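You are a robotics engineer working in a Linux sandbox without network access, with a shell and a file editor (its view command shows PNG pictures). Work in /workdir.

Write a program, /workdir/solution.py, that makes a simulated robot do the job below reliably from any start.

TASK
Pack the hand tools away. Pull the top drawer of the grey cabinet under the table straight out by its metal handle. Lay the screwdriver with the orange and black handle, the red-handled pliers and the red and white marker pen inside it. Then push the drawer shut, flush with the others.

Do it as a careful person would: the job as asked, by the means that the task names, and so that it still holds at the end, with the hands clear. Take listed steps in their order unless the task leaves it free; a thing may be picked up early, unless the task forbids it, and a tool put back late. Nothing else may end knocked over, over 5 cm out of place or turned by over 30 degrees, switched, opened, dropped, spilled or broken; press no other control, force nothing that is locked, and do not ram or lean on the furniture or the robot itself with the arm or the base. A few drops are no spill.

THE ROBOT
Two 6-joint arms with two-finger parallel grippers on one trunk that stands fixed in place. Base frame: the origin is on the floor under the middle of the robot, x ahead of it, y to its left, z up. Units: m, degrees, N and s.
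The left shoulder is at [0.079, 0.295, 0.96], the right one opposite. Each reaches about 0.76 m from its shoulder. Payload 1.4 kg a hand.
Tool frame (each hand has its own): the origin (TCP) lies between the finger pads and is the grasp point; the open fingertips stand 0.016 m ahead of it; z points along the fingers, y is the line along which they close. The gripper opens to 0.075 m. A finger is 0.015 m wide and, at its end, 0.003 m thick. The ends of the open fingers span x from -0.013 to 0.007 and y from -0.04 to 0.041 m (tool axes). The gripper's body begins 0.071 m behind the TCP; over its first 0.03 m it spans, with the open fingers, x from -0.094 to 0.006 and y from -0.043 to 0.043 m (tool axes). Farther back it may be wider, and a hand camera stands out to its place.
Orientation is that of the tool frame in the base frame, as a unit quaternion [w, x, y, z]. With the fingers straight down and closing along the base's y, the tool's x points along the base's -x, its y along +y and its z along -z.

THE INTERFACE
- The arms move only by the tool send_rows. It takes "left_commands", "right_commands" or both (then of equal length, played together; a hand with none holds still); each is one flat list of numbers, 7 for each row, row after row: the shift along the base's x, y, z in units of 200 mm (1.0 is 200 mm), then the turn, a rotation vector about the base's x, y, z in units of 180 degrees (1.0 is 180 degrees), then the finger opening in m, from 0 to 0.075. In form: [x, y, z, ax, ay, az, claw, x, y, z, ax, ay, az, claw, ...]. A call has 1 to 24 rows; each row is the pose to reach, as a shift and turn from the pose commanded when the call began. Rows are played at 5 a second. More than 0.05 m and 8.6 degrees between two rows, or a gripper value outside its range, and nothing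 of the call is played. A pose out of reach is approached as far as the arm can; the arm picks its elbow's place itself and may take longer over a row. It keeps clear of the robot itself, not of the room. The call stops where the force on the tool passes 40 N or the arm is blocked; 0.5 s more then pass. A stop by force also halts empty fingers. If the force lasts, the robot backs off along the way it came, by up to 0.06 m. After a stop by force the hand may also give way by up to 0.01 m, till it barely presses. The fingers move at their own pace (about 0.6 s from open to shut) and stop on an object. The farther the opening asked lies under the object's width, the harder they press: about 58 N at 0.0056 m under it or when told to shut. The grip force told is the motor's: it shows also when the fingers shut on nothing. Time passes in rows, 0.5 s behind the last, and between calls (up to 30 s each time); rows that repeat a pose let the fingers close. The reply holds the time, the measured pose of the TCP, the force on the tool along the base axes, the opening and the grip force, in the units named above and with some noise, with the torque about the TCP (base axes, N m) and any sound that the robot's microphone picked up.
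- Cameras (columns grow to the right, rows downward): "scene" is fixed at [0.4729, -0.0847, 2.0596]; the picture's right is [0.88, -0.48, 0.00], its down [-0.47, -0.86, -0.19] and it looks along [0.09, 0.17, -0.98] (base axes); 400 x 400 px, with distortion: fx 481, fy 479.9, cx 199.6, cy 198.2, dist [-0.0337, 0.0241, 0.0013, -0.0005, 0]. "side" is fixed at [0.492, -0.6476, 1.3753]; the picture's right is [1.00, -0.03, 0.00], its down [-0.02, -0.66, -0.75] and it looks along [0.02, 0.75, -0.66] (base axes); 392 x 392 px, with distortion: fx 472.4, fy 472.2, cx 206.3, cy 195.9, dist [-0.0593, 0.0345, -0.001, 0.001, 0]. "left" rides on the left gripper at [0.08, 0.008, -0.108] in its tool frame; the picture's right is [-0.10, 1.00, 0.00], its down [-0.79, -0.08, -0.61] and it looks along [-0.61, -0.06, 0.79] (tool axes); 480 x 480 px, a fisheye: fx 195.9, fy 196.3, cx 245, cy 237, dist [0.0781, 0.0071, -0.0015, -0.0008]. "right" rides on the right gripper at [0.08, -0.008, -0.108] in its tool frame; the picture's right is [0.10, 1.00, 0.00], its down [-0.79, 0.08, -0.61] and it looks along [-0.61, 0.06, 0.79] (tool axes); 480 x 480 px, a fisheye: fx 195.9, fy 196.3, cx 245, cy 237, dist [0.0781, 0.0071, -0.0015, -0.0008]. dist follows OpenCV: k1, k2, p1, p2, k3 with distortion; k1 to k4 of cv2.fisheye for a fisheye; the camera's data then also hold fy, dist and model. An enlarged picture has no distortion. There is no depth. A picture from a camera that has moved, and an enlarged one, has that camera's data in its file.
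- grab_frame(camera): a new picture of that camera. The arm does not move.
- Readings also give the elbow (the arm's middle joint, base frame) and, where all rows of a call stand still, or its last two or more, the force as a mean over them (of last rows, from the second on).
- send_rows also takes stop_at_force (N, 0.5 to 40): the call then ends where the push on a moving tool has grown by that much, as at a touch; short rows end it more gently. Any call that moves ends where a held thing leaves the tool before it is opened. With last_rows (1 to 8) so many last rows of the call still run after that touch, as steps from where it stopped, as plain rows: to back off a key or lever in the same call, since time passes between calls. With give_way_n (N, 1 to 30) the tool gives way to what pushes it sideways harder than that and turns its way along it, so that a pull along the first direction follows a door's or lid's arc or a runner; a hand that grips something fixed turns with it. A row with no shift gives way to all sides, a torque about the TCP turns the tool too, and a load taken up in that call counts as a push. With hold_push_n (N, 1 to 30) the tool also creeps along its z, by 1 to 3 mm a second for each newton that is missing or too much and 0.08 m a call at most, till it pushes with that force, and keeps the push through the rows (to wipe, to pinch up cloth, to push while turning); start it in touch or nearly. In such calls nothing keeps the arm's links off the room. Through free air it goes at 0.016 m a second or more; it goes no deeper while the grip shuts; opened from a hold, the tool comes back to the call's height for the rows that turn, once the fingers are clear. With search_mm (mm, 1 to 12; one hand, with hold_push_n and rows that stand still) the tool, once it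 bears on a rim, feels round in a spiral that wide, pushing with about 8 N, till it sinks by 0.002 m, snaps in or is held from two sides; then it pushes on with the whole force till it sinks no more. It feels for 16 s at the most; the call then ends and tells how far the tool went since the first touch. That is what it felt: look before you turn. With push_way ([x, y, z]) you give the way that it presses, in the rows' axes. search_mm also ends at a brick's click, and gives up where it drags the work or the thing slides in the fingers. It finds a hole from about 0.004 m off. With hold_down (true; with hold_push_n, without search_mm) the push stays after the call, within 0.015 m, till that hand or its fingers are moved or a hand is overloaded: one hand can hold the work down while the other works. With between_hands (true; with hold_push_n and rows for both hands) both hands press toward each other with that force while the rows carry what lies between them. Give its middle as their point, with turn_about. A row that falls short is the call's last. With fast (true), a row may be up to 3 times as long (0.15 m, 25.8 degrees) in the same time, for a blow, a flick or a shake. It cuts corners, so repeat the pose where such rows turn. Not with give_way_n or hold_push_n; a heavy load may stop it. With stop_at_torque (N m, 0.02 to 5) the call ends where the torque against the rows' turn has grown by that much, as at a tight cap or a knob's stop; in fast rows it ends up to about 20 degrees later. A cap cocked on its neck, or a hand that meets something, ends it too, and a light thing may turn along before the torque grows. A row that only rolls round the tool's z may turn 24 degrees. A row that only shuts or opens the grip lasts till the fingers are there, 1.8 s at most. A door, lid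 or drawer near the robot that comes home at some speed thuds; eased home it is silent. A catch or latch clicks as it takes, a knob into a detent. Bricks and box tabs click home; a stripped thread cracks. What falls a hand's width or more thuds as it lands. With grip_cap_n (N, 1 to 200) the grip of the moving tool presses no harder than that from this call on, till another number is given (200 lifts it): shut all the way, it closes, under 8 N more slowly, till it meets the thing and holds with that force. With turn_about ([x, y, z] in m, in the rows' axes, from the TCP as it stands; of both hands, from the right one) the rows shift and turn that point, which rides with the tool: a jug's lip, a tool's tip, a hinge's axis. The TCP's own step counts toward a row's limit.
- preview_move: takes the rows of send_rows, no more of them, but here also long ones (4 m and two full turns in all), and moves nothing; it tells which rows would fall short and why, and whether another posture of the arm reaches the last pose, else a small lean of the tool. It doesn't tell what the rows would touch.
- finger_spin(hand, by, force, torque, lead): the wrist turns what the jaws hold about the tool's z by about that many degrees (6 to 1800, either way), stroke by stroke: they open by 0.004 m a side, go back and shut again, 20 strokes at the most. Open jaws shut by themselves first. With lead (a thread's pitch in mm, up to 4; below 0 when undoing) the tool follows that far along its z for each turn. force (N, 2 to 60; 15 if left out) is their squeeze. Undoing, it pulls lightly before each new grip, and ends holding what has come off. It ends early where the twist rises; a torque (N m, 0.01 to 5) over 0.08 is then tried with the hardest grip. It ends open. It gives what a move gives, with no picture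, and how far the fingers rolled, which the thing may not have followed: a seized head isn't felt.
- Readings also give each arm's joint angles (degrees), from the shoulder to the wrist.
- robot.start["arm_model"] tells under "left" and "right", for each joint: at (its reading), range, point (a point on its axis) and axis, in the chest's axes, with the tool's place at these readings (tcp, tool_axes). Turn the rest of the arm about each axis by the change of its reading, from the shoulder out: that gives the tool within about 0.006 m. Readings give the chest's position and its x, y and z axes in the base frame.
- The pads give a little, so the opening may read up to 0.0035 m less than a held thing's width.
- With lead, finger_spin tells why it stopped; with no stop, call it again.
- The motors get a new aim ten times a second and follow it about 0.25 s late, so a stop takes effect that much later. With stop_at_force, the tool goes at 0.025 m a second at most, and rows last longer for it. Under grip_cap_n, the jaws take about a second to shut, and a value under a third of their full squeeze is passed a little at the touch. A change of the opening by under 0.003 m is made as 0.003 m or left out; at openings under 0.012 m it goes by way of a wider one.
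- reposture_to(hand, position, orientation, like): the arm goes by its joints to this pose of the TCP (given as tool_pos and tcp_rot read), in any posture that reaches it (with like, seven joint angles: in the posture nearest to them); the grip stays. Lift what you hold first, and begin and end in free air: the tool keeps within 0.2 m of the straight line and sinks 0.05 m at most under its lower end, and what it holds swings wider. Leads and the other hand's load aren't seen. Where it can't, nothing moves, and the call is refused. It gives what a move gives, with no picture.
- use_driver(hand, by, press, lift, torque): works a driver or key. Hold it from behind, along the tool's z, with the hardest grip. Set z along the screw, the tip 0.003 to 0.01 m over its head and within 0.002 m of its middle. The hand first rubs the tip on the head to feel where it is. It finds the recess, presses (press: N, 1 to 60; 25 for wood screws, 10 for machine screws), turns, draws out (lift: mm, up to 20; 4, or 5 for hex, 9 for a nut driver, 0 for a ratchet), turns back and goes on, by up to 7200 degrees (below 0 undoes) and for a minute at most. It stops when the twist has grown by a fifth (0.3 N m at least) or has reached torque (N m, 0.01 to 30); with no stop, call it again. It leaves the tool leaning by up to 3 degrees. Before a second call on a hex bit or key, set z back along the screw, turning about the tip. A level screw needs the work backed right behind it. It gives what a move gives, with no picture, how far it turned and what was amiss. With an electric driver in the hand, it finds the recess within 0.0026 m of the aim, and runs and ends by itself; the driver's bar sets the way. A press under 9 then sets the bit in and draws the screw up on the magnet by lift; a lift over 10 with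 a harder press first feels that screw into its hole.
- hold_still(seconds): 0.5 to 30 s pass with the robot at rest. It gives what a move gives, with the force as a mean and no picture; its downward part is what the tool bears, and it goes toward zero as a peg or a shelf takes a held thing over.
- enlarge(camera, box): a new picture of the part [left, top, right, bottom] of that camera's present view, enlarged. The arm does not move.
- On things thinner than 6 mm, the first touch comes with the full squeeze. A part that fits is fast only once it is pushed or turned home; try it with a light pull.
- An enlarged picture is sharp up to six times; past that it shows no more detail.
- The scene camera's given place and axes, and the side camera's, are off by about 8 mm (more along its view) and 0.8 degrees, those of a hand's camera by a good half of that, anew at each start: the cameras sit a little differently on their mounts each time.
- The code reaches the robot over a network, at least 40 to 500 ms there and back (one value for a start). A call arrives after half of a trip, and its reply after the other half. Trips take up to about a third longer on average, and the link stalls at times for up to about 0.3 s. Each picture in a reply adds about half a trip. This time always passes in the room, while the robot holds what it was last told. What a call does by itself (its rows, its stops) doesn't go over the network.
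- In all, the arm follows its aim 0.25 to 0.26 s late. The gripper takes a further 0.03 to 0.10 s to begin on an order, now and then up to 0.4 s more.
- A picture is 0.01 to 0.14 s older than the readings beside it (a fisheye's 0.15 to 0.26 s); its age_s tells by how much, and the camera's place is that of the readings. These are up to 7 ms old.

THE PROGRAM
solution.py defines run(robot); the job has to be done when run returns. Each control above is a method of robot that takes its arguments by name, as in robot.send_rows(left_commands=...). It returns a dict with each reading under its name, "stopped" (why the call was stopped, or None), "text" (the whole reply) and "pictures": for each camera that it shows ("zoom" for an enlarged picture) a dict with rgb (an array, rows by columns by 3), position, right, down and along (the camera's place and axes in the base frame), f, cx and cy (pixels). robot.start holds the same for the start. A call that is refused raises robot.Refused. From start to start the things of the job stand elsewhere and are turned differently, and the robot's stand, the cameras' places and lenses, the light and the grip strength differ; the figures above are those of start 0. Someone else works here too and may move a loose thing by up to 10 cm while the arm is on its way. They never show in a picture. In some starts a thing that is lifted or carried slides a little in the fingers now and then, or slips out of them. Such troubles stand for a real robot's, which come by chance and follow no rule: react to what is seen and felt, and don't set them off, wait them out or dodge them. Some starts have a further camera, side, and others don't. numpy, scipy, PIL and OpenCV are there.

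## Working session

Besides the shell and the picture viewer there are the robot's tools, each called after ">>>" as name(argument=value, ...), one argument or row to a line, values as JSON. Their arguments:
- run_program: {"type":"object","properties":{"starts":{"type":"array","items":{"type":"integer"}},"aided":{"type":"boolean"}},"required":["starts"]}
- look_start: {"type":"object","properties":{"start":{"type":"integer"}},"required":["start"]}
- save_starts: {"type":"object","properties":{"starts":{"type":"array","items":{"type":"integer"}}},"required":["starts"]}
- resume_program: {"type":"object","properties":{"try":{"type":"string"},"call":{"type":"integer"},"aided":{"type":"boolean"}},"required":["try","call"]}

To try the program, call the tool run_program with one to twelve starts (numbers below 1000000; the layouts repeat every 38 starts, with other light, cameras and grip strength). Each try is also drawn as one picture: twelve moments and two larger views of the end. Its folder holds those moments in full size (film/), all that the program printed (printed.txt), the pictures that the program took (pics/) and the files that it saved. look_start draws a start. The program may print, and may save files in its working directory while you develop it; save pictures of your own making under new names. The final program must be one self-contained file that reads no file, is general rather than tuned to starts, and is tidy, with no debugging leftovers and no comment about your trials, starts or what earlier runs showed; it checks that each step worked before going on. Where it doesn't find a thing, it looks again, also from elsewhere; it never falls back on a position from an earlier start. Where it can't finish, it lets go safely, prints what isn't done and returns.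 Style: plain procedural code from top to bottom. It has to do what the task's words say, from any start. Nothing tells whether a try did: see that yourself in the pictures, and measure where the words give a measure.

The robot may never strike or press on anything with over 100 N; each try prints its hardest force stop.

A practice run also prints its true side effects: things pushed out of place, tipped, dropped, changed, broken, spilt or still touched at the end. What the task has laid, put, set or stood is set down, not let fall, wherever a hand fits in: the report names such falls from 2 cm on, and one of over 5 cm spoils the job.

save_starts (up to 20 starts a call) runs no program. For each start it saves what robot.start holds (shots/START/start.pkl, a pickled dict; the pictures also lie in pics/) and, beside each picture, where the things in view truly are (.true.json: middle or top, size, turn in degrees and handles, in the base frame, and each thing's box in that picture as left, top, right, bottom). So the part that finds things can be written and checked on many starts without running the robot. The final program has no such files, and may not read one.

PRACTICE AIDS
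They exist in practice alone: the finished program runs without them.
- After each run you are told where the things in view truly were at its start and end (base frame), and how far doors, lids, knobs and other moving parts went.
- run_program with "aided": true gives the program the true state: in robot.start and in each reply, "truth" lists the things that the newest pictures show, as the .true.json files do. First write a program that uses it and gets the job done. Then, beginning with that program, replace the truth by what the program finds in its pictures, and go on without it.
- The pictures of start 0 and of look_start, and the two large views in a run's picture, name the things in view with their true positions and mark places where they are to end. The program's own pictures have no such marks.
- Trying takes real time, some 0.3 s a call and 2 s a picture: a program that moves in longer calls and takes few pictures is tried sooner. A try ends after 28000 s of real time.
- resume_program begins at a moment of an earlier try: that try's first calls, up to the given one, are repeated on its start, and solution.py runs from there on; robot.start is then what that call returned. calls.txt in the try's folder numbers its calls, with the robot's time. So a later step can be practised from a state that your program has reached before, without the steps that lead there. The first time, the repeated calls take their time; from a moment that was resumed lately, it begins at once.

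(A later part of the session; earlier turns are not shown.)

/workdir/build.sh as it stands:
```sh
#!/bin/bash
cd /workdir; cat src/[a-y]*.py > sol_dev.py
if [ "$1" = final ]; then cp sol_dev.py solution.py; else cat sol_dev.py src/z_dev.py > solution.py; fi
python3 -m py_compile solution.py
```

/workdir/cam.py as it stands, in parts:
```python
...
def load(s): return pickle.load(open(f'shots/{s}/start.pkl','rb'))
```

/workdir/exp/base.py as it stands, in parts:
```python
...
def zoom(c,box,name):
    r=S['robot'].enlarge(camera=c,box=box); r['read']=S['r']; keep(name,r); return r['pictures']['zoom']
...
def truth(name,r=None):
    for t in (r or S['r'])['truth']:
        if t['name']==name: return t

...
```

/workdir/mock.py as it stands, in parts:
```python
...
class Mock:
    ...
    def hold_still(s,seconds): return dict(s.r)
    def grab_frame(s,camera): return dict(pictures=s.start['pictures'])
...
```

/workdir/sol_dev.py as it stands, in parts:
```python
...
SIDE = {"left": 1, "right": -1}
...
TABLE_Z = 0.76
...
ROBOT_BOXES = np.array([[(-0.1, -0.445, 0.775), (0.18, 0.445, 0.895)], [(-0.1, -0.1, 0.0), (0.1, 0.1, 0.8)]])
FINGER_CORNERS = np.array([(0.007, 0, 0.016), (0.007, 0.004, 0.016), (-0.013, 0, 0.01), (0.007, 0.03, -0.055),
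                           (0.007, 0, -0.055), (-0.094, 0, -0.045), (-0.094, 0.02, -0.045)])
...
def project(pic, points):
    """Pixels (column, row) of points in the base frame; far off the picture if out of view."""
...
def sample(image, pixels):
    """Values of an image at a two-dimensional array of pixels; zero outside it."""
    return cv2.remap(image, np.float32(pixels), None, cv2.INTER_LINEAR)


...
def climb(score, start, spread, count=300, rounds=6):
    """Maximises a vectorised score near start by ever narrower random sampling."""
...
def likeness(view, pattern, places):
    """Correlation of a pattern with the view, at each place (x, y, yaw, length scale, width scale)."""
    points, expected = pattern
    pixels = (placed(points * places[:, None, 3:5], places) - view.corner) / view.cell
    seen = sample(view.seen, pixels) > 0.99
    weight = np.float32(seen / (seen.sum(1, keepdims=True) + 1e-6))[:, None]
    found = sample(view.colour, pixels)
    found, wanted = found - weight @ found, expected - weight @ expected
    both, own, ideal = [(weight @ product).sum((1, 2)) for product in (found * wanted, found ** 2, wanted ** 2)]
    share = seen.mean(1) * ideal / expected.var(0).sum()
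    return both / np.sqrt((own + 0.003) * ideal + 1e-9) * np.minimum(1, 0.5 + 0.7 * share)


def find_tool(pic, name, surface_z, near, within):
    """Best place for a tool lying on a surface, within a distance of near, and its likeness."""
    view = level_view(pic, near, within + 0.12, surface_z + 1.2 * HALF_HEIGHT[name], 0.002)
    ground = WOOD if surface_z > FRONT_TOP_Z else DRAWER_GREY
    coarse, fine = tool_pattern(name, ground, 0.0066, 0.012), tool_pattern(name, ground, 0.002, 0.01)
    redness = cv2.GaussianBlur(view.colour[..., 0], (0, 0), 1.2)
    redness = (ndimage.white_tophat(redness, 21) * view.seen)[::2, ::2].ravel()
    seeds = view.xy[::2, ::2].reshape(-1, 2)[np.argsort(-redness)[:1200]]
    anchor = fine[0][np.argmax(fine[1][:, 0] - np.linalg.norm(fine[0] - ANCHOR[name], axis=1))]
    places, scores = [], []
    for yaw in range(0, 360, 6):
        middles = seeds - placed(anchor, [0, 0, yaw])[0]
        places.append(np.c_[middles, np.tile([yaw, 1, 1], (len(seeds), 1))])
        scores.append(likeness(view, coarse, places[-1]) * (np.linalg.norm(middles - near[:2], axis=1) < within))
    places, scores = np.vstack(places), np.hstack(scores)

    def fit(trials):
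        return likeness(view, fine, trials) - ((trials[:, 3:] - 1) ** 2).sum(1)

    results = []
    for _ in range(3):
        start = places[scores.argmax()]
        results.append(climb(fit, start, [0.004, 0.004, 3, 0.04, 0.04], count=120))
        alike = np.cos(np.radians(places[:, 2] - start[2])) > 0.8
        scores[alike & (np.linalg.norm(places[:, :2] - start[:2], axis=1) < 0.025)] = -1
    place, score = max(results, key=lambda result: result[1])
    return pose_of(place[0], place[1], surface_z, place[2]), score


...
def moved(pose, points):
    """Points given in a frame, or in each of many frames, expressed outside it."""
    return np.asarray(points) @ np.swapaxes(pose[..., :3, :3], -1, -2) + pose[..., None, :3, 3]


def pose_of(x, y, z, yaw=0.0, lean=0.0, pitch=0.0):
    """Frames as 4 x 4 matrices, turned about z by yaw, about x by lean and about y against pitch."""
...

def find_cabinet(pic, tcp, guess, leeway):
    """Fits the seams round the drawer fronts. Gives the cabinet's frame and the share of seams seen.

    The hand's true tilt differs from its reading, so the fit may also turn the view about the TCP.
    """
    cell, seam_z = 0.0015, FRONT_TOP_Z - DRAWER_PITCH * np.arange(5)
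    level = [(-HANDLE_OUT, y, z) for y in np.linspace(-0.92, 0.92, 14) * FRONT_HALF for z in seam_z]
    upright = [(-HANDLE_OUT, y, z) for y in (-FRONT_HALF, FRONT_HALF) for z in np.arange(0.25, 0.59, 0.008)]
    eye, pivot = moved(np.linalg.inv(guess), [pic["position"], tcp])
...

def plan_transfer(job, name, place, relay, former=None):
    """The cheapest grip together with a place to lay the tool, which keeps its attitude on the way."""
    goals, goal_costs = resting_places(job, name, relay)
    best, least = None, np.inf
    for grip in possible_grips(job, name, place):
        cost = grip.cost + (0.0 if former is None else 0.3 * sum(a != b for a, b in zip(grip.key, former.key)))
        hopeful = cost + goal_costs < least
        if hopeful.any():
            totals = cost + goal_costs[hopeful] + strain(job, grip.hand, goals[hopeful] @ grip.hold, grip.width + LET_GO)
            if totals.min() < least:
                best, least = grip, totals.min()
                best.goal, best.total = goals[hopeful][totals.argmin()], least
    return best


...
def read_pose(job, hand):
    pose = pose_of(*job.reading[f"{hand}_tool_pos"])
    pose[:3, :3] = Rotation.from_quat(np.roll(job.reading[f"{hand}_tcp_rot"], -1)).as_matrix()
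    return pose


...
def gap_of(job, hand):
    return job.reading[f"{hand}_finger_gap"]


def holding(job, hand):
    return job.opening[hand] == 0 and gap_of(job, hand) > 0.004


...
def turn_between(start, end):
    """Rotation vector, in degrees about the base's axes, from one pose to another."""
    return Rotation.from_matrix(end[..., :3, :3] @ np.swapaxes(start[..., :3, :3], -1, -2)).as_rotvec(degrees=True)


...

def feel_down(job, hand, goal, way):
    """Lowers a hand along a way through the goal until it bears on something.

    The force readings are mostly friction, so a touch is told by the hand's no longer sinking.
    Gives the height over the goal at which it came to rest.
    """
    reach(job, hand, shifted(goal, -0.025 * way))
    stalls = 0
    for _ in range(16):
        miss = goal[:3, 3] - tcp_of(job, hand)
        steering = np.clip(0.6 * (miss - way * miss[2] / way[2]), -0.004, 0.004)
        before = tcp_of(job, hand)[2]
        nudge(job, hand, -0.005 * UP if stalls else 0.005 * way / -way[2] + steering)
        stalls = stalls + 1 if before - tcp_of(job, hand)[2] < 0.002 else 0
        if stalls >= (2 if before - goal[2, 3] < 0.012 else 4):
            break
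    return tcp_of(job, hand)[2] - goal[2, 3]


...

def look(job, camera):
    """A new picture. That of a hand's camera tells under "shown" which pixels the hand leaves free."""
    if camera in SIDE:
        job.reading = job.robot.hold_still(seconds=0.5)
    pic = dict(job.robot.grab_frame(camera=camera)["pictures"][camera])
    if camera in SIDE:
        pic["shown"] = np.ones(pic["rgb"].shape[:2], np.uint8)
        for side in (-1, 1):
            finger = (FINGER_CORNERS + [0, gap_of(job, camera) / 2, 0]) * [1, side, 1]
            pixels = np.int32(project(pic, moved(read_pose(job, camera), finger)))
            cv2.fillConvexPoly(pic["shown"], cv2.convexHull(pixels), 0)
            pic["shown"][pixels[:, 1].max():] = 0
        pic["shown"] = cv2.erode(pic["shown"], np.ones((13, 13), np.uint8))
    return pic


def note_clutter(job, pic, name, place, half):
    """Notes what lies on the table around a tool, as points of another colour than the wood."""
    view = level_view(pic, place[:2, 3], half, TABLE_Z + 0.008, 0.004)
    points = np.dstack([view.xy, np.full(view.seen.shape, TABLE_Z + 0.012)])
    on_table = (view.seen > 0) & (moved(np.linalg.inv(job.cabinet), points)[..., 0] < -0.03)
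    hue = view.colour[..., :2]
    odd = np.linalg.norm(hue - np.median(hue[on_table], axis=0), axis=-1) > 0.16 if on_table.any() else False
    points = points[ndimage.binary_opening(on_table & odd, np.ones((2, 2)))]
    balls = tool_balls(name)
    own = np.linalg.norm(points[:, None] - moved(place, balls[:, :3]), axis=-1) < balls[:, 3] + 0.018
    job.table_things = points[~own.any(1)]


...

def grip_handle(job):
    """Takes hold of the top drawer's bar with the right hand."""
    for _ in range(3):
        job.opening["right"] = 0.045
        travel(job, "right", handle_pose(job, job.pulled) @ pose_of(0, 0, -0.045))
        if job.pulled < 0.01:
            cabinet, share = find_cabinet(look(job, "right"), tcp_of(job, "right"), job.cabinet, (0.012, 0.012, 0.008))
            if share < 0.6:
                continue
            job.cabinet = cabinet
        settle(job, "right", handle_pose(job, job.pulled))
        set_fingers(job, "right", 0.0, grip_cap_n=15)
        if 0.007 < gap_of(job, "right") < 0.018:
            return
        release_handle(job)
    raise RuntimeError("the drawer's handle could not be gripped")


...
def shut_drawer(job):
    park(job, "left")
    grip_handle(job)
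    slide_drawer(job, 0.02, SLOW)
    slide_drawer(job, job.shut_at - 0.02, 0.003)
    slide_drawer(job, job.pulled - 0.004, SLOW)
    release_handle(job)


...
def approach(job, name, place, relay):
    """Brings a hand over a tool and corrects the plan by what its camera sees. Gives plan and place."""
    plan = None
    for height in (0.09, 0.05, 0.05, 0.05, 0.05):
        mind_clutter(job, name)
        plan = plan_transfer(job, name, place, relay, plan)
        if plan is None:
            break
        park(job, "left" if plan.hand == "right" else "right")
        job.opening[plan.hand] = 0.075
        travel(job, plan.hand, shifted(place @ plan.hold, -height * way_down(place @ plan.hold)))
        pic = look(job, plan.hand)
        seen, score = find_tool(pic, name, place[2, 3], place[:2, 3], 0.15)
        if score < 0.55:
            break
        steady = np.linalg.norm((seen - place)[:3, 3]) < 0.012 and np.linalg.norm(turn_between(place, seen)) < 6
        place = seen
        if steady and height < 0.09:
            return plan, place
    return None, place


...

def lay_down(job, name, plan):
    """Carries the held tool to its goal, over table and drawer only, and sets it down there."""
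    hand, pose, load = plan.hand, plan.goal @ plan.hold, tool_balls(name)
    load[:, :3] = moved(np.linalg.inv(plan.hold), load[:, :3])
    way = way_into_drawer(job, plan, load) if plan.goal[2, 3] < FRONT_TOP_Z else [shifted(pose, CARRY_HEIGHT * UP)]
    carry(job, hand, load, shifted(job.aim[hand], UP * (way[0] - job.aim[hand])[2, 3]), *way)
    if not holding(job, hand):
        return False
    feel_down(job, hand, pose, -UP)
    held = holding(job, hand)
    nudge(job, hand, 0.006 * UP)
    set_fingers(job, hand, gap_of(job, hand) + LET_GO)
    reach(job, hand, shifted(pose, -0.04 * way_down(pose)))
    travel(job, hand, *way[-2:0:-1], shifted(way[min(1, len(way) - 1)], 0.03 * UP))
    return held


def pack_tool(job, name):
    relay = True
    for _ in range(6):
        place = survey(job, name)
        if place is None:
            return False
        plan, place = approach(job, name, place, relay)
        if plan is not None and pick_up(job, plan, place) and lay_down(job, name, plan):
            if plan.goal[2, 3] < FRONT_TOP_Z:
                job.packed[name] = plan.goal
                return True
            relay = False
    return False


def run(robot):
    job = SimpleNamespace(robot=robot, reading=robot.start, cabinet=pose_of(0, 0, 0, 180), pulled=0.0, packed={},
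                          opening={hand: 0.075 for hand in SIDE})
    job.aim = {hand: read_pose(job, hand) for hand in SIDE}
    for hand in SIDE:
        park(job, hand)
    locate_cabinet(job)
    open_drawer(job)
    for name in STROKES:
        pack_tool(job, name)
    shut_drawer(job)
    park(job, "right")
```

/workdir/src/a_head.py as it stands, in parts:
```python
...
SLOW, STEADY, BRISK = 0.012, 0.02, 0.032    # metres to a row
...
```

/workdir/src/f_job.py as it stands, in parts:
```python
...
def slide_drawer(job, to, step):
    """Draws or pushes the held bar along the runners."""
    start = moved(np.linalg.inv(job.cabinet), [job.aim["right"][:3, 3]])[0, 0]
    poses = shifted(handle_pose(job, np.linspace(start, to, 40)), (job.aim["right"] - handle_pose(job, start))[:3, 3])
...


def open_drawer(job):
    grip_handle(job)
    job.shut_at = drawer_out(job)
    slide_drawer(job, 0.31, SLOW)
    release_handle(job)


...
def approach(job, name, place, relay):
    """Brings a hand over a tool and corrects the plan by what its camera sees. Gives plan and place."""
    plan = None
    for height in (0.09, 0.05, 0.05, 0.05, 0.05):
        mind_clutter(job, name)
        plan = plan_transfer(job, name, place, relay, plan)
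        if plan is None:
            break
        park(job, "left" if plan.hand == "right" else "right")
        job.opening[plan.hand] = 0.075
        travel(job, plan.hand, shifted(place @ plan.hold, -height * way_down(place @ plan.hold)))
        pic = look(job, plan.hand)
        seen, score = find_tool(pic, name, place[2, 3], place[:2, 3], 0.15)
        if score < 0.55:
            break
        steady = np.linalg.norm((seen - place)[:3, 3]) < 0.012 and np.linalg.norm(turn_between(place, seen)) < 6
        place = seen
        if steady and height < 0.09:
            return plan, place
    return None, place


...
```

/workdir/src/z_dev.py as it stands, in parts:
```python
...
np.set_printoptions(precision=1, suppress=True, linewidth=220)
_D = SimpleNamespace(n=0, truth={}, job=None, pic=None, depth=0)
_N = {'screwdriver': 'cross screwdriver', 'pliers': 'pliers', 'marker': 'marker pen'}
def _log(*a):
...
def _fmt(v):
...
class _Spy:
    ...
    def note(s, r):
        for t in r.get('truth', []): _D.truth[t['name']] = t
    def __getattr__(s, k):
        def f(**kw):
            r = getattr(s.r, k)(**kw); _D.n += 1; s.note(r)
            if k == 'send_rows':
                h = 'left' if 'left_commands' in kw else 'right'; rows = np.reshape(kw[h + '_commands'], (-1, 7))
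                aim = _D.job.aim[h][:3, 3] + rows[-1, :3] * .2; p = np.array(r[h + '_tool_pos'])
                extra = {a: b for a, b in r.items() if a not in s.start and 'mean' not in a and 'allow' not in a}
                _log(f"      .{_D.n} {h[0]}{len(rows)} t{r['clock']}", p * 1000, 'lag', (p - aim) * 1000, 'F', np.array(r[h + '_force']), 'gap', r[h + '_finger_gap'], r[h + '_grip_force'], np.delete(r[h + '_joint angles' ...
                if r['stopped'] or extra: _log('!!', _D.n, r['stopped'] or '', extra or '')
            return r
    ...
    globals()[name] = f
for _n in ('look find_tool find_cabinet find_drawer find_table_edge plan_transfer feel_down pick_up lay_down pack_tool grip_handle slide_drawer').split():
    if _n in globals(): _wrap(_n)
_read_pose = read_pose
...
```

```bash
cd /workdir; python3 - <<'E'
s=open('src/a_head.py').read()
a=s.index('FINGER_CORNERS');b=s.index('\nSLOW')
s=s[:a]+'''FINGER_OUTLINE = np.array([(0.006, 0.0192, -0.04), (0.006, 0.0074, -0.012), (0.006, 0.0024, 0.016),
                           (0.006, 0.0007, 0.016), (-0.007, 0.0007, 0.016), (-0.0336, 0.0007, -0.02)])
FINGER_ROOT = np.array([(0.006, 0.029, -0.055), (-0.03, 0.029, -0.07), (-0.094, 0, -0.05)])
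'''+s[b:]
open('src/a_head.py','w').write(s)
open('src/b_see2.py','a').write('''

def find_mount(pic, pose, gap):
    """How far a hand's camera sits from its given place, in the tool frame, told by the dark fingers' outline.

    Also gives the contrast along that outline, which says how far to trust it.
    """
    edge = ndimage.zoom(FINGER_OUTLINE, (6, 1), order=1, mode="nearest") + [0, gap / 2, 0]
    edges = moved(pose, [edge, edge[::-1] * [1, -1, 1]])
    runs = np.diff(project(pic, edges), axis=1).reshape(-1, 2)
    lengths = np.linalg.norm(runs, axis=1)
    inward = 1.5 * runs[:, ::-1] * [1, -1] / lengths[:, None]
    middles = (edges[:, 1:] + edges[:, :-1]).reshape(-1, 3) / 2
    light = np.log(cv2.GaussianBlur(np.float32(pic["rgb"][..., 0]), (0, 0), 1.0) + 10)

    def contrast(trials):
        pixels = project(pic, middles - (trials @ pose[:3, :3].T)[:, None])
        steps = np.clip(sample(light, pixels - inward) - sample(light, pixels + inward), -0.5, 0.7)
        return np.average(steps, axis=1, weights=lengths)

    return climb(contrast, np.zeros(3), [0.004, 0.003, 0.005], count=600)
''')
s=open('src/f_job.py').read()
a=s.index('def look(');b=s.index('def note_clutter')
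s=s[:a]+'''def look(job, camera):
    """A new picture. That of a hand's camera is corrected for its mount and tells which pixels the hand hides."""
    if camera not in SIDE:
        return job.robot.grab_frame(camera=camera)["pictures"][camera]
    job.reading = job.robot.hold_still(seconds=0.5)
    pic = dict(job.robot.grab_frame(camera=camera)["pictures"][camera])
    pose, gap = read_pose(job, camera), gap_of(job, camera)
    job.mount[camera] = max(job.mount[camera], find_mount(pic, pose, gap), key=lambda mount: mount[1])
    pic["position"] = pic["position"] + pose[:3, :3] @ job.mount[camera][0]
    shown = np.ones(pic["rgb"].shape[:2], np.uint8)
    for side in (-1, 1):
        finger = (np.vstack([FINGER_OUTLINE, FINGER_ROOT]) + [0, gap / 2, 0]) * [1, side, 1]
        pixels = np.int32(project(pic, moved(pose, finger)))
        cv2.fillConvexPoly(shown, cv2.convexHull(pixels), 0)
        shown[pixels[-1, 1] - 20:] = 0
    pic["shown"] = cv2.erode(shown, np.ones((9, 9), np.uint8))
    return pic


'''+s[b:]
s=s.replace("opening={hand: 0.075 for hand in SIDE})","opening={hand: 0.075 for hand in SIDE}, mount={hand: (np.zeros(3), 0.42) for hand in SIDE})")
s=s.replace("(0.09, 0.05, 0.05, 0.05, 0.05)","(0.12, 0.06, 0.06, 0.06, 0.06)")
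s=s.replace("job.shut_at - 0.02,","job.shut_at - 0.016,")
open('src/f_job.py','w').write(s)
s=open('src/b_see.py').read().replace("np.minimum(1, 0.5 + 0.7 * share)","np.minimum(1, 0.3 + 0.85 * np.minimum(share, seen.mean(1)))")
open('src/b_see.py','w').write(s)
s=open('src/z_dev.py').read()
s=s.replace('''        for t in r.get('truth', []): _D.truth[t['name']] = t
''','''        for t in r.get('truth', []):
            o = _D.truth.get(t['name']); _D.truth[t['name']] = t
            if o and 'centre' in t and _D.job and min(_D.job.opening.values()) > 0 and np.linalg.norm(np.subtract(t['centre'], o['centre'])) > 0.008:
                _log('## moved', _D.n, t['name'], np.subtract(t['centre'], o['centre']) * 1000, t.get('yaw', 0) - o.get('yaw', 0))
''')
s=s.replace('''                if r['stopped'] or extra''','''                t = _D.truth.get(_N.get(_D.name))
                if t and rows[-1, 6] == 0 and _D.plan and _D.plan.hand == h:
                    e = _read_pose(SimpleNamespace(reading=r), h) @ np.linalg.inv(_D.plan.hold)
                    _log('      .  inhand', moved(np.linalg.inv(e), [t['centre']])[0] * 1000, round((t.get('yaw', 0) - np.degrees(np.arctan2(e[1, 0], e[0, 0])) + 180) % 360 - 180), t.get('tilt'))
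                if r['stopped'] or extra''')
s=s.replace("pic=None, depth=0)","name=None, plan=None)")
s=s.replace('''        r = g(*a, **kw); more = \'\'''','''        if name == 'pack_tool': _D.name = a[1]
        if name == 'pick_up': _D.plan = a[1]
        if name == 'grip_handle': _D.plan = None
        if _EXTRA and name == 'feel_down' and holding(a[0], a[1]): look(a[0], a[1])
        r = g(*a, **kw); more = \'\'
        if _EXTRA and name == 'lay_down': look(a[0], a[2].hand)
        if name == 'lay_down' and _N[a[1]] in _D.truth and 'H' in _D.truth:
            t = _D.truth[_N[a[1]]]; more = 'TRUE' + _fmt(np.linalg.inv(_D.truth['H']) @ pose_of(*t['centre'], t.get('yaw', 0))) + f" tilt {t.get('tilt')} drawer {_D.truth['top drawer']['now']}"
        if name in ('plan_transfer', 'pick_up', 'find_mount', 'find_cabinet'): args = \'\'
        if name in ('find_tool', 'feel_down'): args = a[1]''')
s=s.replace("find_cabinet find_drawer","find_cabinet find_mount find_drawer").replace("_N = {","_EXTRA = True\n_N = {")
open('src/z_dev.py','w').write(s)
E
./build.sh; cat > t16.py <<'E'
from sol_dev import *;import pickle,glob,sys
np.set_printoptions(precision=1,suppress=True,linewidth=200)
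N={'screwdriver':'cross screwdriver','pliers':'pliers','marker':'marker pen'}
for f in sorted(glob.glob('runs/008*/p*_[lr]*.pkl')):
    d=pickle.load(open(f,'rb'));h=f.split('_')[-1][:-4];job=SimpleNamespace(reading=d['reading']);pose=read_pose(job,h);pic=d['pic']
    m,c=find_mount(pic,pose,gap_of(job,h));line=f'{f} {m*1000} {c:.2f}'
    n=min(N,key=lambda n:np.linalg.norm(d['truth'][N[n]]['centre']-pose[:3,3]));t=d['truth'][N[n]]
    if pose[2,3]>0.78:
        for k in (0,1):
            p=dict(pic,position=pic['position']+k*pose[:3,:3]@m);P,sc=find_tool(p,n,TABLE_Z,np.array(t['centre'][:2]),0.15)
            line+=f" | {n[:3]} {sc:.2f} {(np.linalg.inv(pose_of(*t['centre'],t['yaw']))@P)[:2,3]*1000}"
    print(line)
E
python3 t16.py
```

```text
runs/008_start22/p006_right.pkl [-2.7 -1.9  3. ] 0.53
runs/008_start22/p009_right.pkl [-3. -2.  3.] 0.50
runs/008_start22/p012_right.pkl [-2.6 -2.1  2.8] 0.48
runs/008_start22/p015_right.pkl [-3.4 -1.   5.3] 0.31
runs/008_start22/p027_left.pkl [-0.5 -2.3 -3.9] 0.65 | scr 0.77 [-3.8 -1.6] | scr 0.77 [-4.8  0.5]
runs/008_start22/p030_left.pkl [-0.  -2.2 -4.8] 0.56 | scr 0.71 [-1.8 -2.8] | scr 0.69 [-5.7  1. ]
runs/008_start22/p033_left.pkl [-0.4 -2.7 -4.6] 0.58 | scr 0.77 [-2.  -3.6] | scr 0.76 [-3.6 -0.2]
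runs/008_start22/p067_left.pkl [-0.2 -2.5 -4.4] 0.57 | pli 0.84 [-8.5  2.2] | pli 0.84 [-10.4   4.5]
runs/008_start22/p070_left.pkl [-0.2 -3.  -4.5] 0.55 | pli 0.82 [-8.6  0.4] | pli 0.82 [-10.8   3.7]
runs/008_start22/p103_left.pkl [-0.1 -2.3 -4.3] 0.56 | mar 0.87 [-5.4  1.9] | mar 0.83 [-6.   5.3]
runs/008_start22/p106_left.pkl [ 0.1 -2.4 -4.3] 0.57 | mar 0.85 [-7.9 -0.2] | mar 0.80 [-7.7  2.2]
runs/008_start22/p109_left.pkl [-0.3 -2.4 -4.5] 0.57 | mar 0.77 [-3.   5.5] | mar 0.75 [-8.8  8.2]
runs/008_start22/p112_left.pkl [ 0.1 -2.4 -4.4] 0.57 | mar 0.85 [-7.  -0.1] | mar 0.81 [-7.4  3.2]
runs/008_start22/p115_left.pkl [-0.2 -2.5 -4.6] 0.56 | mar 0.77 [-4.6  4.1] | mar 0.75 [-10.1   8.1]
runs/008_start22/p122_left.pkl [-0.1 -2.4 -4.6] 0.56 | mar 0.87 [-6.5  1.6] | mar 0.86 [-8.2  3.8]
runs/008_start22/p125_left.pkl [ 0.1 -2.5 -4.6] 0.57 | mar 0.86 [-7.4 -0.5] | mar 0.81 [-6.9  2.1]
runs/008_start22/p128_left.pkl [-0.2 -2.6 -4.4] 0.56 | mar 0.78 [-4.6  4.1] | mar 0.76 [-7.6  7.4]
runs/008_start22/p131_left.pkl [-0.  -2.3 -4.4] 0.56 | mar 0.86 [-6.7 -0.4] | mar 0.82 [-6.9  2.3]
runs/008_start8/p006_right.pkl [ 5.9 -3.   1.2] 0.45
runs/008_start8/p009_right.pkl [ 6.3 -2.7 -0.1] 0.33
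runs/008_start8/p021_left.pkl [-13.8   1.1   2.8] 0.49 | scr 0.82 [3.9 2.3] | scr 0.82 [-10.7   1.1]
runs/008_start8/p024_left.pkl [-13.8   1.2   2.8] 0.53 | scr 0.77 [2.7 3.4] | scr 0.76 [-12.    3.4]
runs/008_start8/p055_left.pkl [-14.1   1.    3.2] 0.55 | pli 0.89 [ 9.2 -0. ] | pli 0.89 [-6.2 -1.4]
runs/008_start8/p058_left.pkl [-14.1   1.4   3.5] 0.55 | pli 0.88 [11.5  0.4] | pli 0.88 [-4.2 -0.9]
runs/008_start8/p086_right.pkl [ 5.1 -2.5  1.6] 0.55 | mar 0.77 [29.9  4.8] | mar 0.77 [13.5  2.1]
runs/008_start8/p089_right.pkl [ 5.  -2.3  2.4] 0.50 | mar 0.76 [38.7  6.8] | mar 0.76 [27.   3.8]
```

```bash
cd /workdir; python3 - <<'E'
s=open('src/f_job.py').read()
s=s.replace("(0.12, 0.06, 0.06, 0.06, 0.06)","(HIGH_LOOK, LOW_LOOK) * 3")
s=s.replace('''        steady = np.linalg.norm((seen - place)[:3, 3]) < 0.012 and np.linalg.norm(turn_between(place, seen)) < 6
        place = seen
        if steady and height < 0.09:
            return plan, place
''','''        along, across = (np.linalg.inv(place) @ seen)[:2, 3]
        if height == LOW_LOOK and abs(along) < 0.03 and abs(across) < 0.015 and abs(turn_between(place, seen)[2]) < 8:
            return plan, seen @ pose_of(-along, 0, 0)    # a low, slanting view tells little about distance
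        place = seen
''')
s=s.replace("slide_drawer(job, 0.31, SLOW)","slide_drawer(job, 0.32, SLOW)")
open('src/f_job.py','w').write(s)
open('src/a_head.py','a').write("HIGH_LOOK, LOW_LOOK = 0.13, 0.05\n")
E
./build.sh
```

```text
(no output)
```

>>> run_program(
  starts=[0,3,4,6,15,26,37,5],
  aided=true,
)

```text
start 0: the program ran to its end; ended at 233 s after 112 calls; force stops 0; side effects: none; picture: runs/009_start0/film.png
truly, at the start (base frame, m): top drawer middle [0.621, 0.168, 0.537], slid to 0.0 (shut 0.0, open 0.315); cross screwdriver middle [0.522, 0.294, 0.775], turned 21.0 degrees; pliers middle [0.706, 0.523, 0.768], turned -85.0 degrees; marker pen middle [0.738, 0.085, 0.769], turned -4.0 degrees; parts brush middle [0.594, 0.439, 0.768], turned -37.0 degrees
truly, at the end (base frame, m): top drawer middle [0.62, 0.168, 0.537], slid to 0.0001 (shut 0.0, open 0.315); cross screwdriver middle [0.628, 0.264, 0.531], turned 50.0 degrees; pliers middle [0.706, 0.523, 0.768], turned -85.0 degrees; marker pen middle [0.713, 0.219, 0.523], turned 10.0 degrees; parts box lid middle [0.27, 0.834, 0.786], turned to 6.8 degrees (shut 0.0, open 172.0); brush holder middle [0.312, 0.801, 0.769], turned -45.0 degrees; parts box middle [0.27, 0.832, 0.77], turned -45.0 degrees; slot car chassis middle [0.283, 0.828, 0.771], turned -45.0 degrees; slot car chassis middle [0.291, 0.835, 0.771], turned -45.0 degrees; body clip middle [0.319, 0.815, 0.769], turned -45.0 degrees; slot car chassis middle [0.298, 0.842, 0.771], turned -45.0 degrees; parts tray middle [0.456, 0.64, 0.767], turned -45.0 degrees; motor armature middle [0.465, 0.661, 0.768], turned -25.0 degrees; rear wheelset middle [0.489, 0.625, 0.769], turned -70.0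 degrees
truly, parts that move: top drawer slides from 0 (shut) to 315 (open) mm: 0 at the start, 0 to 284.8 on the way, 0.1 at the end; parts box lid turns from 0 (shut) to 172 (open) degrees: 6.8 at the start, 6.8 to 6.8 on the way, 6.8 at the end; second drawer slides from 0 (shut) to 315 (open) mm: 0 at the start, 0 to 0 on the way, 0 at the end; third drawer slides from 0 (shut) to 315 (open) mm: 0 at the start, 0 to 0 on the way, 0 at the end; fourth drawer slides from 0 (shut) to 315 (open) mm: 0 at the start, 0 to 0 on the way, 0 at the end; armature tester button slides from 0 (shut) to 3 (open) mm: -0 at the start, -0 to -0 on the way, -0 at the end; bench scale tare button slides from 0 (shut) to 2 (open) mm: -0 at the start, -0 to -0 on the way, -0 at the end; parts box latch turns from 0 (shut) to 110 (open) degrees: 13 at the start, 13 to 13 on the way, 13 at the end

start 3: the program ran to its end; ended at 237 s after 121 calls; force stops 0; side effects: none; picture: runs/009_start3/film.png
truly, at the start (base frame, m): top drawer middle [0.621, 0.168, 0.537], slid to 0.0 (shut 0.0, open 0.315); cross screwdriver middle [0.395, 0.364, 0.775], turned -35.0 degrees; pliers middle [0.754, 0.474, 0.768], turned -49.0 degrees; marker pen middle [0.607, 0.147, 0.769], turned -14.0 degrees; parts brush middle [0.594, 0.439, 0.768], turned -37.0 degrees
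truly, at the end (base frame, m): top drawer middle [0.62, 0.168, 0.537], slid to 0.0005 (shut 0.0, open 0.315); cross screwdriver middle [0.638, 0.261, 0.531], turned 40.0 degrees; pliers middle [0.754, 0.474, 0.768], turned -49.0 degrees; marker pen middle [0.669, 0.239, 0.525], turned 30.0 degrees; parts box latch middle [0.244, 0.81, 0.782], turned to 13.0 degrees (shut 0.0, open 110.0); slot car tyre middle [0.257, 0.815, 0.767], turned -38.0 degrees; motor armature middle [0.296, 0.784, 0.765], turned -150.0 degrees; parts box lid middle [0.27, 0.834, 0.786], turned to 6.8 degrees (shut 0.0, open 172.0); brush holder middle [0.312, 0.801, 0.769], turned -45.0 degrees; slot car chassis middle [0.283, 0.828, 0.771], turned -45.0 degrees; parts box middle [0.27, 0.832, 0.77], turned -45.0 degrees; slot car chassis middle [0.291, 0.835, 0.771], turned -45.0 degrees; body clip middle [0.319, 0.815, 0.769], turned -45.0 degrees; scorched armature middle [0.436, 0.623, 0.768], turned -53.0 degrees; parts tray middle [0.456, 0.64, 0.767], turned -45.0 degrees; motor armature middle [0.465, 0.661, 0.768], turned -25.0 degrees
truly, parts that move: top drawer slides from 0 (shut) to 315 (open) mm: 0 at the start, 0 to 290.2 on the way, 0.5 at the end; parts box latch turns from 0 (shut) to 110 (open) degrees: 13 at the start, 13 to 13 on the way, 13 at the end; parts box lid turns from 0 (shut) to 172 (open) degrees: 6.8 at the start, 6.8 to 6.8 on the way, 6.8 at the end; second drawer slides from 0 (shut) to 315 (open) mm: 0 at the start, 0 to 0 on the way, 0 at the end; third drawer slides from 0 (shut) to 315 (open) mm: 0 at the start, 0 to 0 on the way, 0 at the end; fourth drawer slides from 0 (shut) to 315 (open) mm: 0 at the start, 0 to 0 on the way, 0 at the end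; armature tester button slides from 0 (shut) to 3 (open) mm: -0 at the start, -0 to -0 on the way, -0 at the end; gauss meter button slides from 0 (shut) to 3 (open) mm: -0 at the start, -0 to -0 on the way, -0 at the end

start 4: the program ran to its end; ended at 305 s after 155 calls; force stops 2, the hardest at 40 N; side effects: marker on the floor; cabinet drawer6 is still touched; marker was dropped, not set down; marker pen was let fall 87 cm into its place; picture: runs/009_start4/film.png
truly, at the start (base frame, m): top drawer middle [0.656, 0.133, 0.537], slid to 0.0 (shut 0.0, open 0.315); cross screwdriver middle [0.323, 0.298, 0.775], turned 106.0 degrees; pliers middle [0.702, 0.476, 0.768], turned 123.0 degrees; marker pen middle [0.715, 0.035, 0.769], turned -121.0 degrees
truly, at the end (base frame, m): top drawer middle [0.478, -0.045, 0.537], slid to 0.2513 (shut 0.0, open 0.315); cross screwdriver middle [0.503, 0.07, 0.531], turned 59.0 degrees; top drawer inside top [0.53, 0.007, 0.516], turned -45.0 degrees; pliers middle [0.546, -0.059, 0.524], turned 62.0 degrees; marker pen middle [0.283, -0.464, 0.01], turned 133.0 degrees; hex key middle [0.448, -0.066, 0.518], turned -41.0 degrees; parts box middle [0.305, 0.797, 0.77], turned -45.0 degrees; split tyre middle [0.452, 0.615, 0.767], turned -45.0 degrees; scorched armature middle [0.472, 0.588, 0.768], turned -53.0 degrees; chipped motor magnet middle [0.472, 0.649, 0.768], turned -45.0 degrees; second drawer middle [0.656, 0.133, 0.441], slid to 0.0 (shut 0.0, open 0.315); throttle plunger middle [0.107, 0.984, 0.81], slid to -0.0 (shut 0.0, open 0.013); parts tray middle [0.491, 0.605, 0.767], turned -45.0 degrees; motor armature middle [0.5, 0.626, 0.768], turned -25.0 degrees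; cleaning rag middle [0.682, 0.156, 0.623], its own corners [[0.523, 0.148, 0.623], [0.684, 0.001, 0.624], [0.833, 0.162, 0.623], [0.672, 0.309, 0.624]], 100% lying open; speed controller middle [0.113, 0.99, 0.779], turned -45.0 degrees
truly, parts that move: top drawer slides from 0 (shut) to 315 (open) mm: 0 at the start, 0 to 295.4 on the way, 251.3 at the end; parts box latch turns from 0 (shut) to 110 (open) degrees: 13 at the start, 13 to 13 on the way, 13 at the end; parts box lid turns from 0 (shut) to 172 (open) degrees: 6.8 at the start, 6.8 to 6.8 on the way, 6.8 at the end; second drawer slides from 0 (shut) to 315 (open) mm: 0 at the start, 0 to 0 on the way, 0 at the end; third drawer slides from 0 (shut) to 315 (open) mm: 0 at the start, 0 to 0 on the way, 0 at the end; fourth drawer slides from 0 (shut) to 315 (open) mm: 0 at the start, 0 to 0 on the way, 0 at the end; armature tester button slides from 0 (shut) to 3 (open) mm: -0 at the start, -0 to -0 on the way, -0 at the end; throttle plunger slides from 0 (shut) to 13 (open) mm: -0 at the start, -0 to -0 on the way, -0 at the end
"solution.py", line 859, in run
    shut_drawer(job)
    ~~~~~~~~~~~^^^^^
  File "solution.py", line 758, in shut_drawer
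    grip_handle(job)
    ~~~~~~~~~~~^^^^^
  File "solution.py", line 913, in f
    r = g(*a, **kw); more = ''
  File "solution.py", line 733, in grip_handle
    raise RuntimeError("the drawer's handle could not be gripped")
RuntimeError: the drawer's handle could not be gripped

start 6: the program ran to its end; ended at 230 s after 134 calls; force stops 1, the hardest at 40 N; side effects: none; picture: runs/009_start6/film.png
truly, at the start (base frame, m): top drawer middle [0.656, 0.062, 0.537], slid to 0.0 (shut 0.0, open 0.315); cross screwdriver middle [0.402, 0.327, 0.775], turned 30.0 degrees; pliers middle [0.707, 0.38, 0.768], turned 110.0 degrees; marker pen middle [0.602, 0.014, 0.769], turned -139.0 degrees; parts brush middle [0.629, 0.332, 0.768], turned -37.0 degrees; scorched armature middle [0.472, 0.517, 0.768], turned -53.0 degrees; split tyre middle [0.453, 0.544, 0.767], turned -45.0 degrees; rear wheelset middle [0.525, 0.519, 0.769], turned -70.0 degrees; parts tray middle [0.491, 0.534, 0.767], turned -45.0 degrees; motor armature middle [0.5, 0.555, 0.768], turned -25.0 degrees
truly, at the end (base frame, m): top drawer middle [0.656, 0.062, 0.537], slid to -0.0 (shut 0.0, open 0.315); cross screwdriver middle [0.695, 0.155, 0.531], turned 34.0 degrees; pliers middle [0.733, 0.091, 0.523], turned 78.0 degrees; marker pen middle [0.759, 0.109, 0.537], turned -150.0 degrees; throttle plunger middle [0.107, 0.914, 0.81], slid to -0.0 (shut 0.0, open 0.013); speed controller middle [0.113, 0.919, 0.779], turned -45.0 degrees; scorched armature middle [0.472, 0.517, 0.768], turned -53.0 degrees; parts tray middle [0.491, 0.534, 0.767], turned -45.0 degrees; motor armature middle [0.5, 0.555, 0.768], turned -25.0 degrees
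truly, parts that move: top drawer slides from 0 (shut) to 315 (open) mm: 0 at the start, 0 to 299.4 on the way, -0 at the end; throttle plunger slides from 0 (shut) to 13 (open) mm: -0 at the start, -0 to -0 on the way, -0 at the end; second drawer slides from 0 (shut) to 315 (open) mm: 0 at the start, 0 to 0 on the way, 0 at the end; third drawer slides from 0 (shut) to 315 (open) mm: 0 at the start, 0 to 0 on the way, 0 at the end; fourth drawer slides from 0 (shut) to 315 (open) mm: 0 at the start, 0 to 0 on the way, 0 at the end; gauss meter button slides from 0 (shut) to 3 (open) mm: -0 at the start, -0 to -0 on the way, -0 at the end; parts box latch turns from 0 (shut) to 110 (open) degrees: 13 at the start, 13 to 13 on the way, 13 at the end; parts box lid turns from 0 (shut) to 172 (open) degrees: 6.8 at the start, 6.8 to 6.8 on the way, 6.8 at the end

start 15: the program ran to its end; ended at 272 s after 152 calls; force stops 1, the hardest at 42 N; side effects: sponge was pushed out of place; picture: runs/009_start15/film.png
truly, at the start (base frame, m): top drawer middle [0.656, 0.062, 0.537], slid to 0.0 (shut 0.0, open 0.315); cross screwdriver middle [0.369, 0.296, 0.775], turned -128.0 degrees; pliers middle [0.727, 0.439, 0.768], turned 119.0 degrees; marker pen middle [0.58, 0.164, 0.769], turned 72.0 degrees; parts brush middle [0.629, 0.332, 0.768], turned -37.0 degrees; scorched armature middle [0.472, 0.517, 0.768], turned -53.0 degrees; split tyre middle [0.453, 0.544, 0.767], turned -45.0 degrees; rear wheelset middle [0.525, 0.519, 0.769], turned -70.0 degrees; parts tray middle [0.491, 0.534, 0.767], turned -45.0 degrees; motor armature middle [0.5, 0.555, 0.768], turned -25.0 degrees; chipped motor magnet middle [0.472, 0.578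, 0.768], turned -45.0 degrees
truly, at the end (base frame, m): top drawer middle [0.456, -0.138, 0.537], slid to 0.2832 (shut 0.0, open 0.315); cross screwdriver middle [0.493, -0.029, 0.531], turned 53.0 degrees; top drawer inside top [0.508, -0.086, 0.516], turned -45.0 degrees; pliers middle [0.542, -0.104, 0.523], turned 68.0 degrees; marker pen middle [0.414, -0.147, 0.524], turned -46.0 degrees; hex key middle [0.432, -0.166, 0.518], turned -37.0 degrees; parts box latch middle [0.279, 0.704, 0.782], turned to 13.0 degrees (shut 0.0, open 110.0); parts box lid middle [0.306, 0.727, 0.786], turned to 6.8 degrees (shut 0.0, open 172.0); parts box middle [0.306, 0.726, 0.77], turned -45.0 degrees; slot car chassis middle [0.319, 0.722, 0.771], turned -45.0 degrees; brush holder middle [0.348, 0.695, 0.769], turned -45.0 degrees; body clip middle [0.355, 0.709, 0.769], turned -45.0 degrees; parts tray middle [0.491, 0.534, 0.767], turned -45.0 degrees
truly, parts that move: top drawer slides from 0 (shut) to 315 (open) mm: 0 at the start, 0 to 284.3 on the way, 283.2 at the end; parts box latch turns from 0 (shut) to 110 (open) degrees: 13 at the start, 13 to 13 on the way, 13 at the end; parts box lid turns from 0 (shut) to 172 (open) degrees: 6.8 at the start, 6.8 to 6.8 on the way, 6.8 at the end; second drawer slides from 0 (shut) to 315 (open) mm: 0 at the start, 0 to 0 on the way, 0 at the end; third drawer slides from 0 (shut) to 315 (open) mm: 0 at the start, 0 to 0 on the way, 0 at the end; fourth drawer slides from 0 (shut) to 315 (open) mm: 0 at the start, 0 to 0 on the way, 0 at the end; armature tester button slides from 0 (shut) to 3 (open) mm: -0 at the start, -0 to -0 on the way, -0 at the end; gauss meter button slides from 0 (shut) to 3 (open) mm: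 -0 at the start, -0 to -0 on the way, -0 at the end
"solution.py", line 859, in run
    shut_drawer(job)
    ~~~~~~~~~~~^^^^^
  File "solution.py", line 758, in shut_drawer
    grip_handle(job)
    ~~~~~~~~~~~^^^^^
  File "solution.py", line 913, in f
    r = g(*a, **kw); more = ''
  File "solution.py", line 733, in grip_handle
    raise RuntimeError("the drawer's handle could not be gripped")
RuntimeError: the drawer's handle could not be gripped

start 26: the program ran to its end; ended at 154 s after 88 calls; force stops 1, the hardest at 40 N; side effects: none; picture: runs/009_start26/film.png
truly, at the start (base frame, m): top drawer middle [0.621, 0.097, 0.537], slid to 0.0 (shut 0.0, open 0.315); cross screwdriver middle [0.469, 0.233, 0.775], turned -167.0 degrees; pliers middle [0.748, 0.436, 0.768], turned -41.0 degrees; marker pen middle [0.692, 0.022, 0.769], turned -71.0 degrees; parts brush middle [0.594, 0.368, 0.768], turned -37.0 degrees
truly, at the end (base frame, m): top drawer middle [0.62, 0.097, 0.537], slid to 0.0003 (shut 0.0, open 0.315); cross screwdriver middle [0.648, 0.206, 0.531], turned 58.0 degrees; pliers middle [0.748, 0.436, 0.768], turned -41.0 degrees; marker pen middle [0.692, 0.022, 0.769], turned -71.0 degrees; parts box lid middle [0.27, 0.763, 0.786], turned to 6.8 degrees (shut 0.0, open 172.0); parts box middle [0.27, 0.761, 0.77], turned -45.0 degrees; parts tray middle [0.456, 0.569, 0.767], turned -45.0 degrees; speed controller middle [0.078, 0.955, 0.779], turned -45.0 degrees; rear wheelset middle [0.49, 0.554, 0.769], turned -70.0 degrees
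truly, parts that move: top drawer slides from 0 (shut) to 315 (open) mm: 0 at the start, 0 to 297.9 on the way, 0.3 at the end; parts box lid turns from 0 (shut) to 172 (open) degrees: 6.8 at the start, 6.8 to 6.8 on the way, 6.8 at the end; second drawer slides from 0 (shut) to 315 (open) mm: 0 at the start, 0 to 0 on the way, 0 at the end; third drawer slides from 0 (shut) to 315 (open) mm: 0 at the start, 0 to 0 on the way, 0 at the end; armature tester button slides from 0 (shut) to 3 (open) mm: -0 at the start, -0 to -0 on the way, -0 at the end; bench scale tare button slides from 0 (shut) to 2 (open) mm: -0 at the start, -0 to -0 on the way, -0 at the end; cleaner start button slides from 0 (shut) to 3 (open) mm: -0 at the start, -0 to -0 on the way, -0 at the end; fourth drawer slides from 0 (shut) to 315 (open) mm: 0 at the start, 0 to 0 on the way, 0 at the end

start 37: the program ran to its end; ended at 287 s after 143 calls; force stops 1, the hardest at 40 N; side effects: none; picture: runs/009_start37/film.png
truly, at the start (base frame, m): top drawer middle [0.515, 0.133, 0.537], slid to 0.0 (shut 0.0, open 0.315); cross screwdriver middle [0.288, 0.3, 0.775], turned -52.0 degrees; pliers middle [0.576, 0.446, 0.768], turned 139.0 degrees; marker pen middle [0.587, 0.025, 0.769], turned 85.0 degrees; parts brush middle [0.488, 0.403, 0.768], turned -37.0 degrees; sponge middle [0.629, 0.29, 0.776]; scorched armature middle [0.33, 0.588, 0.768], turned -53.0 degrees; rear wheelset middle [0.384, 0.589, 0.769], turned -70.0 degrees; parts tray middle [0.35, 0.605, 0.767], turned -45.0 degrees; split tyre middle [0.311, 0.615, 0.767], turned -45.0 degrees; motor armature middle [0.359, 0.625, 0.768], turned -25.0 degrees
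truly, at the end (base frame, m): top drawer middle [0.515, 0.133, 0.537], slid to 0.0 (shut 0.0, open 0.315); cross screwdriver middle [0.591, 0.142, 0.531], turned 40.0 degrees; pliers middle [0.543, 0.217, 0.523], turned -140.0 degrees; marker pen middle [0.51, 0.151, 0.524], turned 25.0 degrees; parts box latch middle [0.138, 0.774, 0.782], turned to 13.0 degrees (shut 0.0, open 110.0); parts box lid middle [0.164, 0.798, 0.786], turned to 6.8 degrees (shut 0.0, open 172.0); slot car chassis middle [0.178, 0.793, 0.771], turned -45.0 degrees; parts box middle [0.164, 0.797, 0.77], turned -45.0 degrees; slot car chassis middle [0.186, 0.799, 0.771], turned -45.0 degrees; slot car chassis middle [0.192, 0.806, 0.771], turned -45.0 degrees; parts tray middle [0.35, 0.605, 0.767], turned -45.0 degrees; rear wheelset middle [0.384, 0.589, 0.769], turned -70.0 degrees; gauss meter middle [0.438, 0.764, 0.772], turned -45.0 degrees
truly, parts that move: top drawer slides from 0 (shut) to 315 (open) mm: 0 at the start, 0 to 297.3 on the way, 0 at the end; parts box latch turns from 0 (shut) to 110 (open) degrees: 13 at the start, 13 to 13 on the way, 13 at the end; parts box lid turns from 0 (shut) to 172 (open) degrees: 6.8 at the start, 6.8 to 6.8 on the way, 6.8 at the end; second drawer slides from 0 (shut) to 315 (open) mm: 0 at the start, 0 to 0 on the way, 0 at the end; third drawer slides from 0 (shut) to 315 (open) mm: 0 at the start, 0 to 0 on the way, 0 at the end; armature tester button slides from 0 (shut) to 3 (open) mm: -0 at the start, -0 to -0 on the way, -0 at the end; gauss meter button slides from 0 (shut) to 3 (open) mm: -0 at the start, -0 to -0 on the way, -0 at the end; bench scale tare button slides from 0 (shut) to 2 (open) mm: -0 at the start, -0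 to -0 on the way, -0 at the end

start 5: the program ran to its end; ended at 385 s after 211 calls; force stops 0; side effects: none; picture: runs/009_start5/film.png
truly, at the start (base frame, m): top drawer middle [0.585, 0.133, 0.537], slid to 0.0 (shut 0.0, open 0.315); cross screwdriver middle [0.251, 0.301, 0.775], turned 162.0 degrees; pliers middle [0.582, 0.513, 0.768], turned -49.0 degrees; marker pen middle [0.67, 0.07, 0.769], turned 136.0 degrees; parts brush middle [0.558, 0.403, 0.768], turned -37.0 degrees
truly, at the end (base frame, m): top drawer middle [0.585, 0.133, 0.537], slid to -0.0 (shut 0.0, open 0.315); cross screwdriver middle [0.635, 0.226, 0.531], turned 27.0 degrees; pliers middle [0.527, 0.37, 0.772], turned -92.0 degrees; marker pen middle [0.726, 0.201, 0.525], turned -172.0 degrees; parts box latch middle [0.208, 0.774, 0.782], turned to 13.0 degrees (shut 0.0, open 110.0); parts box lid middle [0.235, 0.798, 0.786], turned to 6.8 degrees (shut 0.0, open 172.0); brush holder middle [0.277, 0.766, 0.769], turned -45.0 degrees; slot car chassis middle [0.248, 0.793, 0.771], turned -45.0 degrees; parts box middle [0.235, 0.797, 0.77], turned -45.0 degrees; slot car chassis middle [0.256, 0.799, 0.771], turned -45.0 degrees; body clip middle [0.284, 0.78, 0.769], turned -45.0 degrees; slot car chassis middle [0.263, 0.806, 0.771], turned -45.0 degrees; parts tray middle [0.42, 0.605, 0.767], turned -45.0 degrees; rear wheelset middle [0.454, 0.59, 0.769], turned -70.0 degrees; gauss meter button middle [0.494, 0.725, 0.787], slid to -0.0 (shut 0.0, open 0.003)
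truly, parts that move: top drawer slides from 0 (shut) to 315 (open) mm: 0 at the start, 0 to 284.4 on the way, -0 at the end; parts box latch turns from 0 (shut) to 110 (open) degrees: 13 at the start, 13 to 13 on the way, 13 at the end; parts box lid turns from 0 (shut) to 172 (open) degrees: 6.8 at the start, 6.8 to 6.8 on the way, 6.8 at the end; second drawer slides from 0 (shut) to 315 (open) mm: 0 at the start, 0 to 0 on the way, 0 at the end; third drawer slides from 0 (shut) to 315 (open) mm: 0 at the start, 0 to 0 on the way, 0 at the end; armature tester button slides from 0 (shut) to 3 (open) mm: -0 at the start, -0 to -0 on the way, -0 at the end; gauss meter button slides from 0 (shut) to 3 (open) mm: -0 at the start, -0 to -0 on the way, -0 at the end; bench scale tare button slides from 0 (shut) to 2 (open) mm: -0 at the start, -0 to -0 on the way, -0 at the end
```

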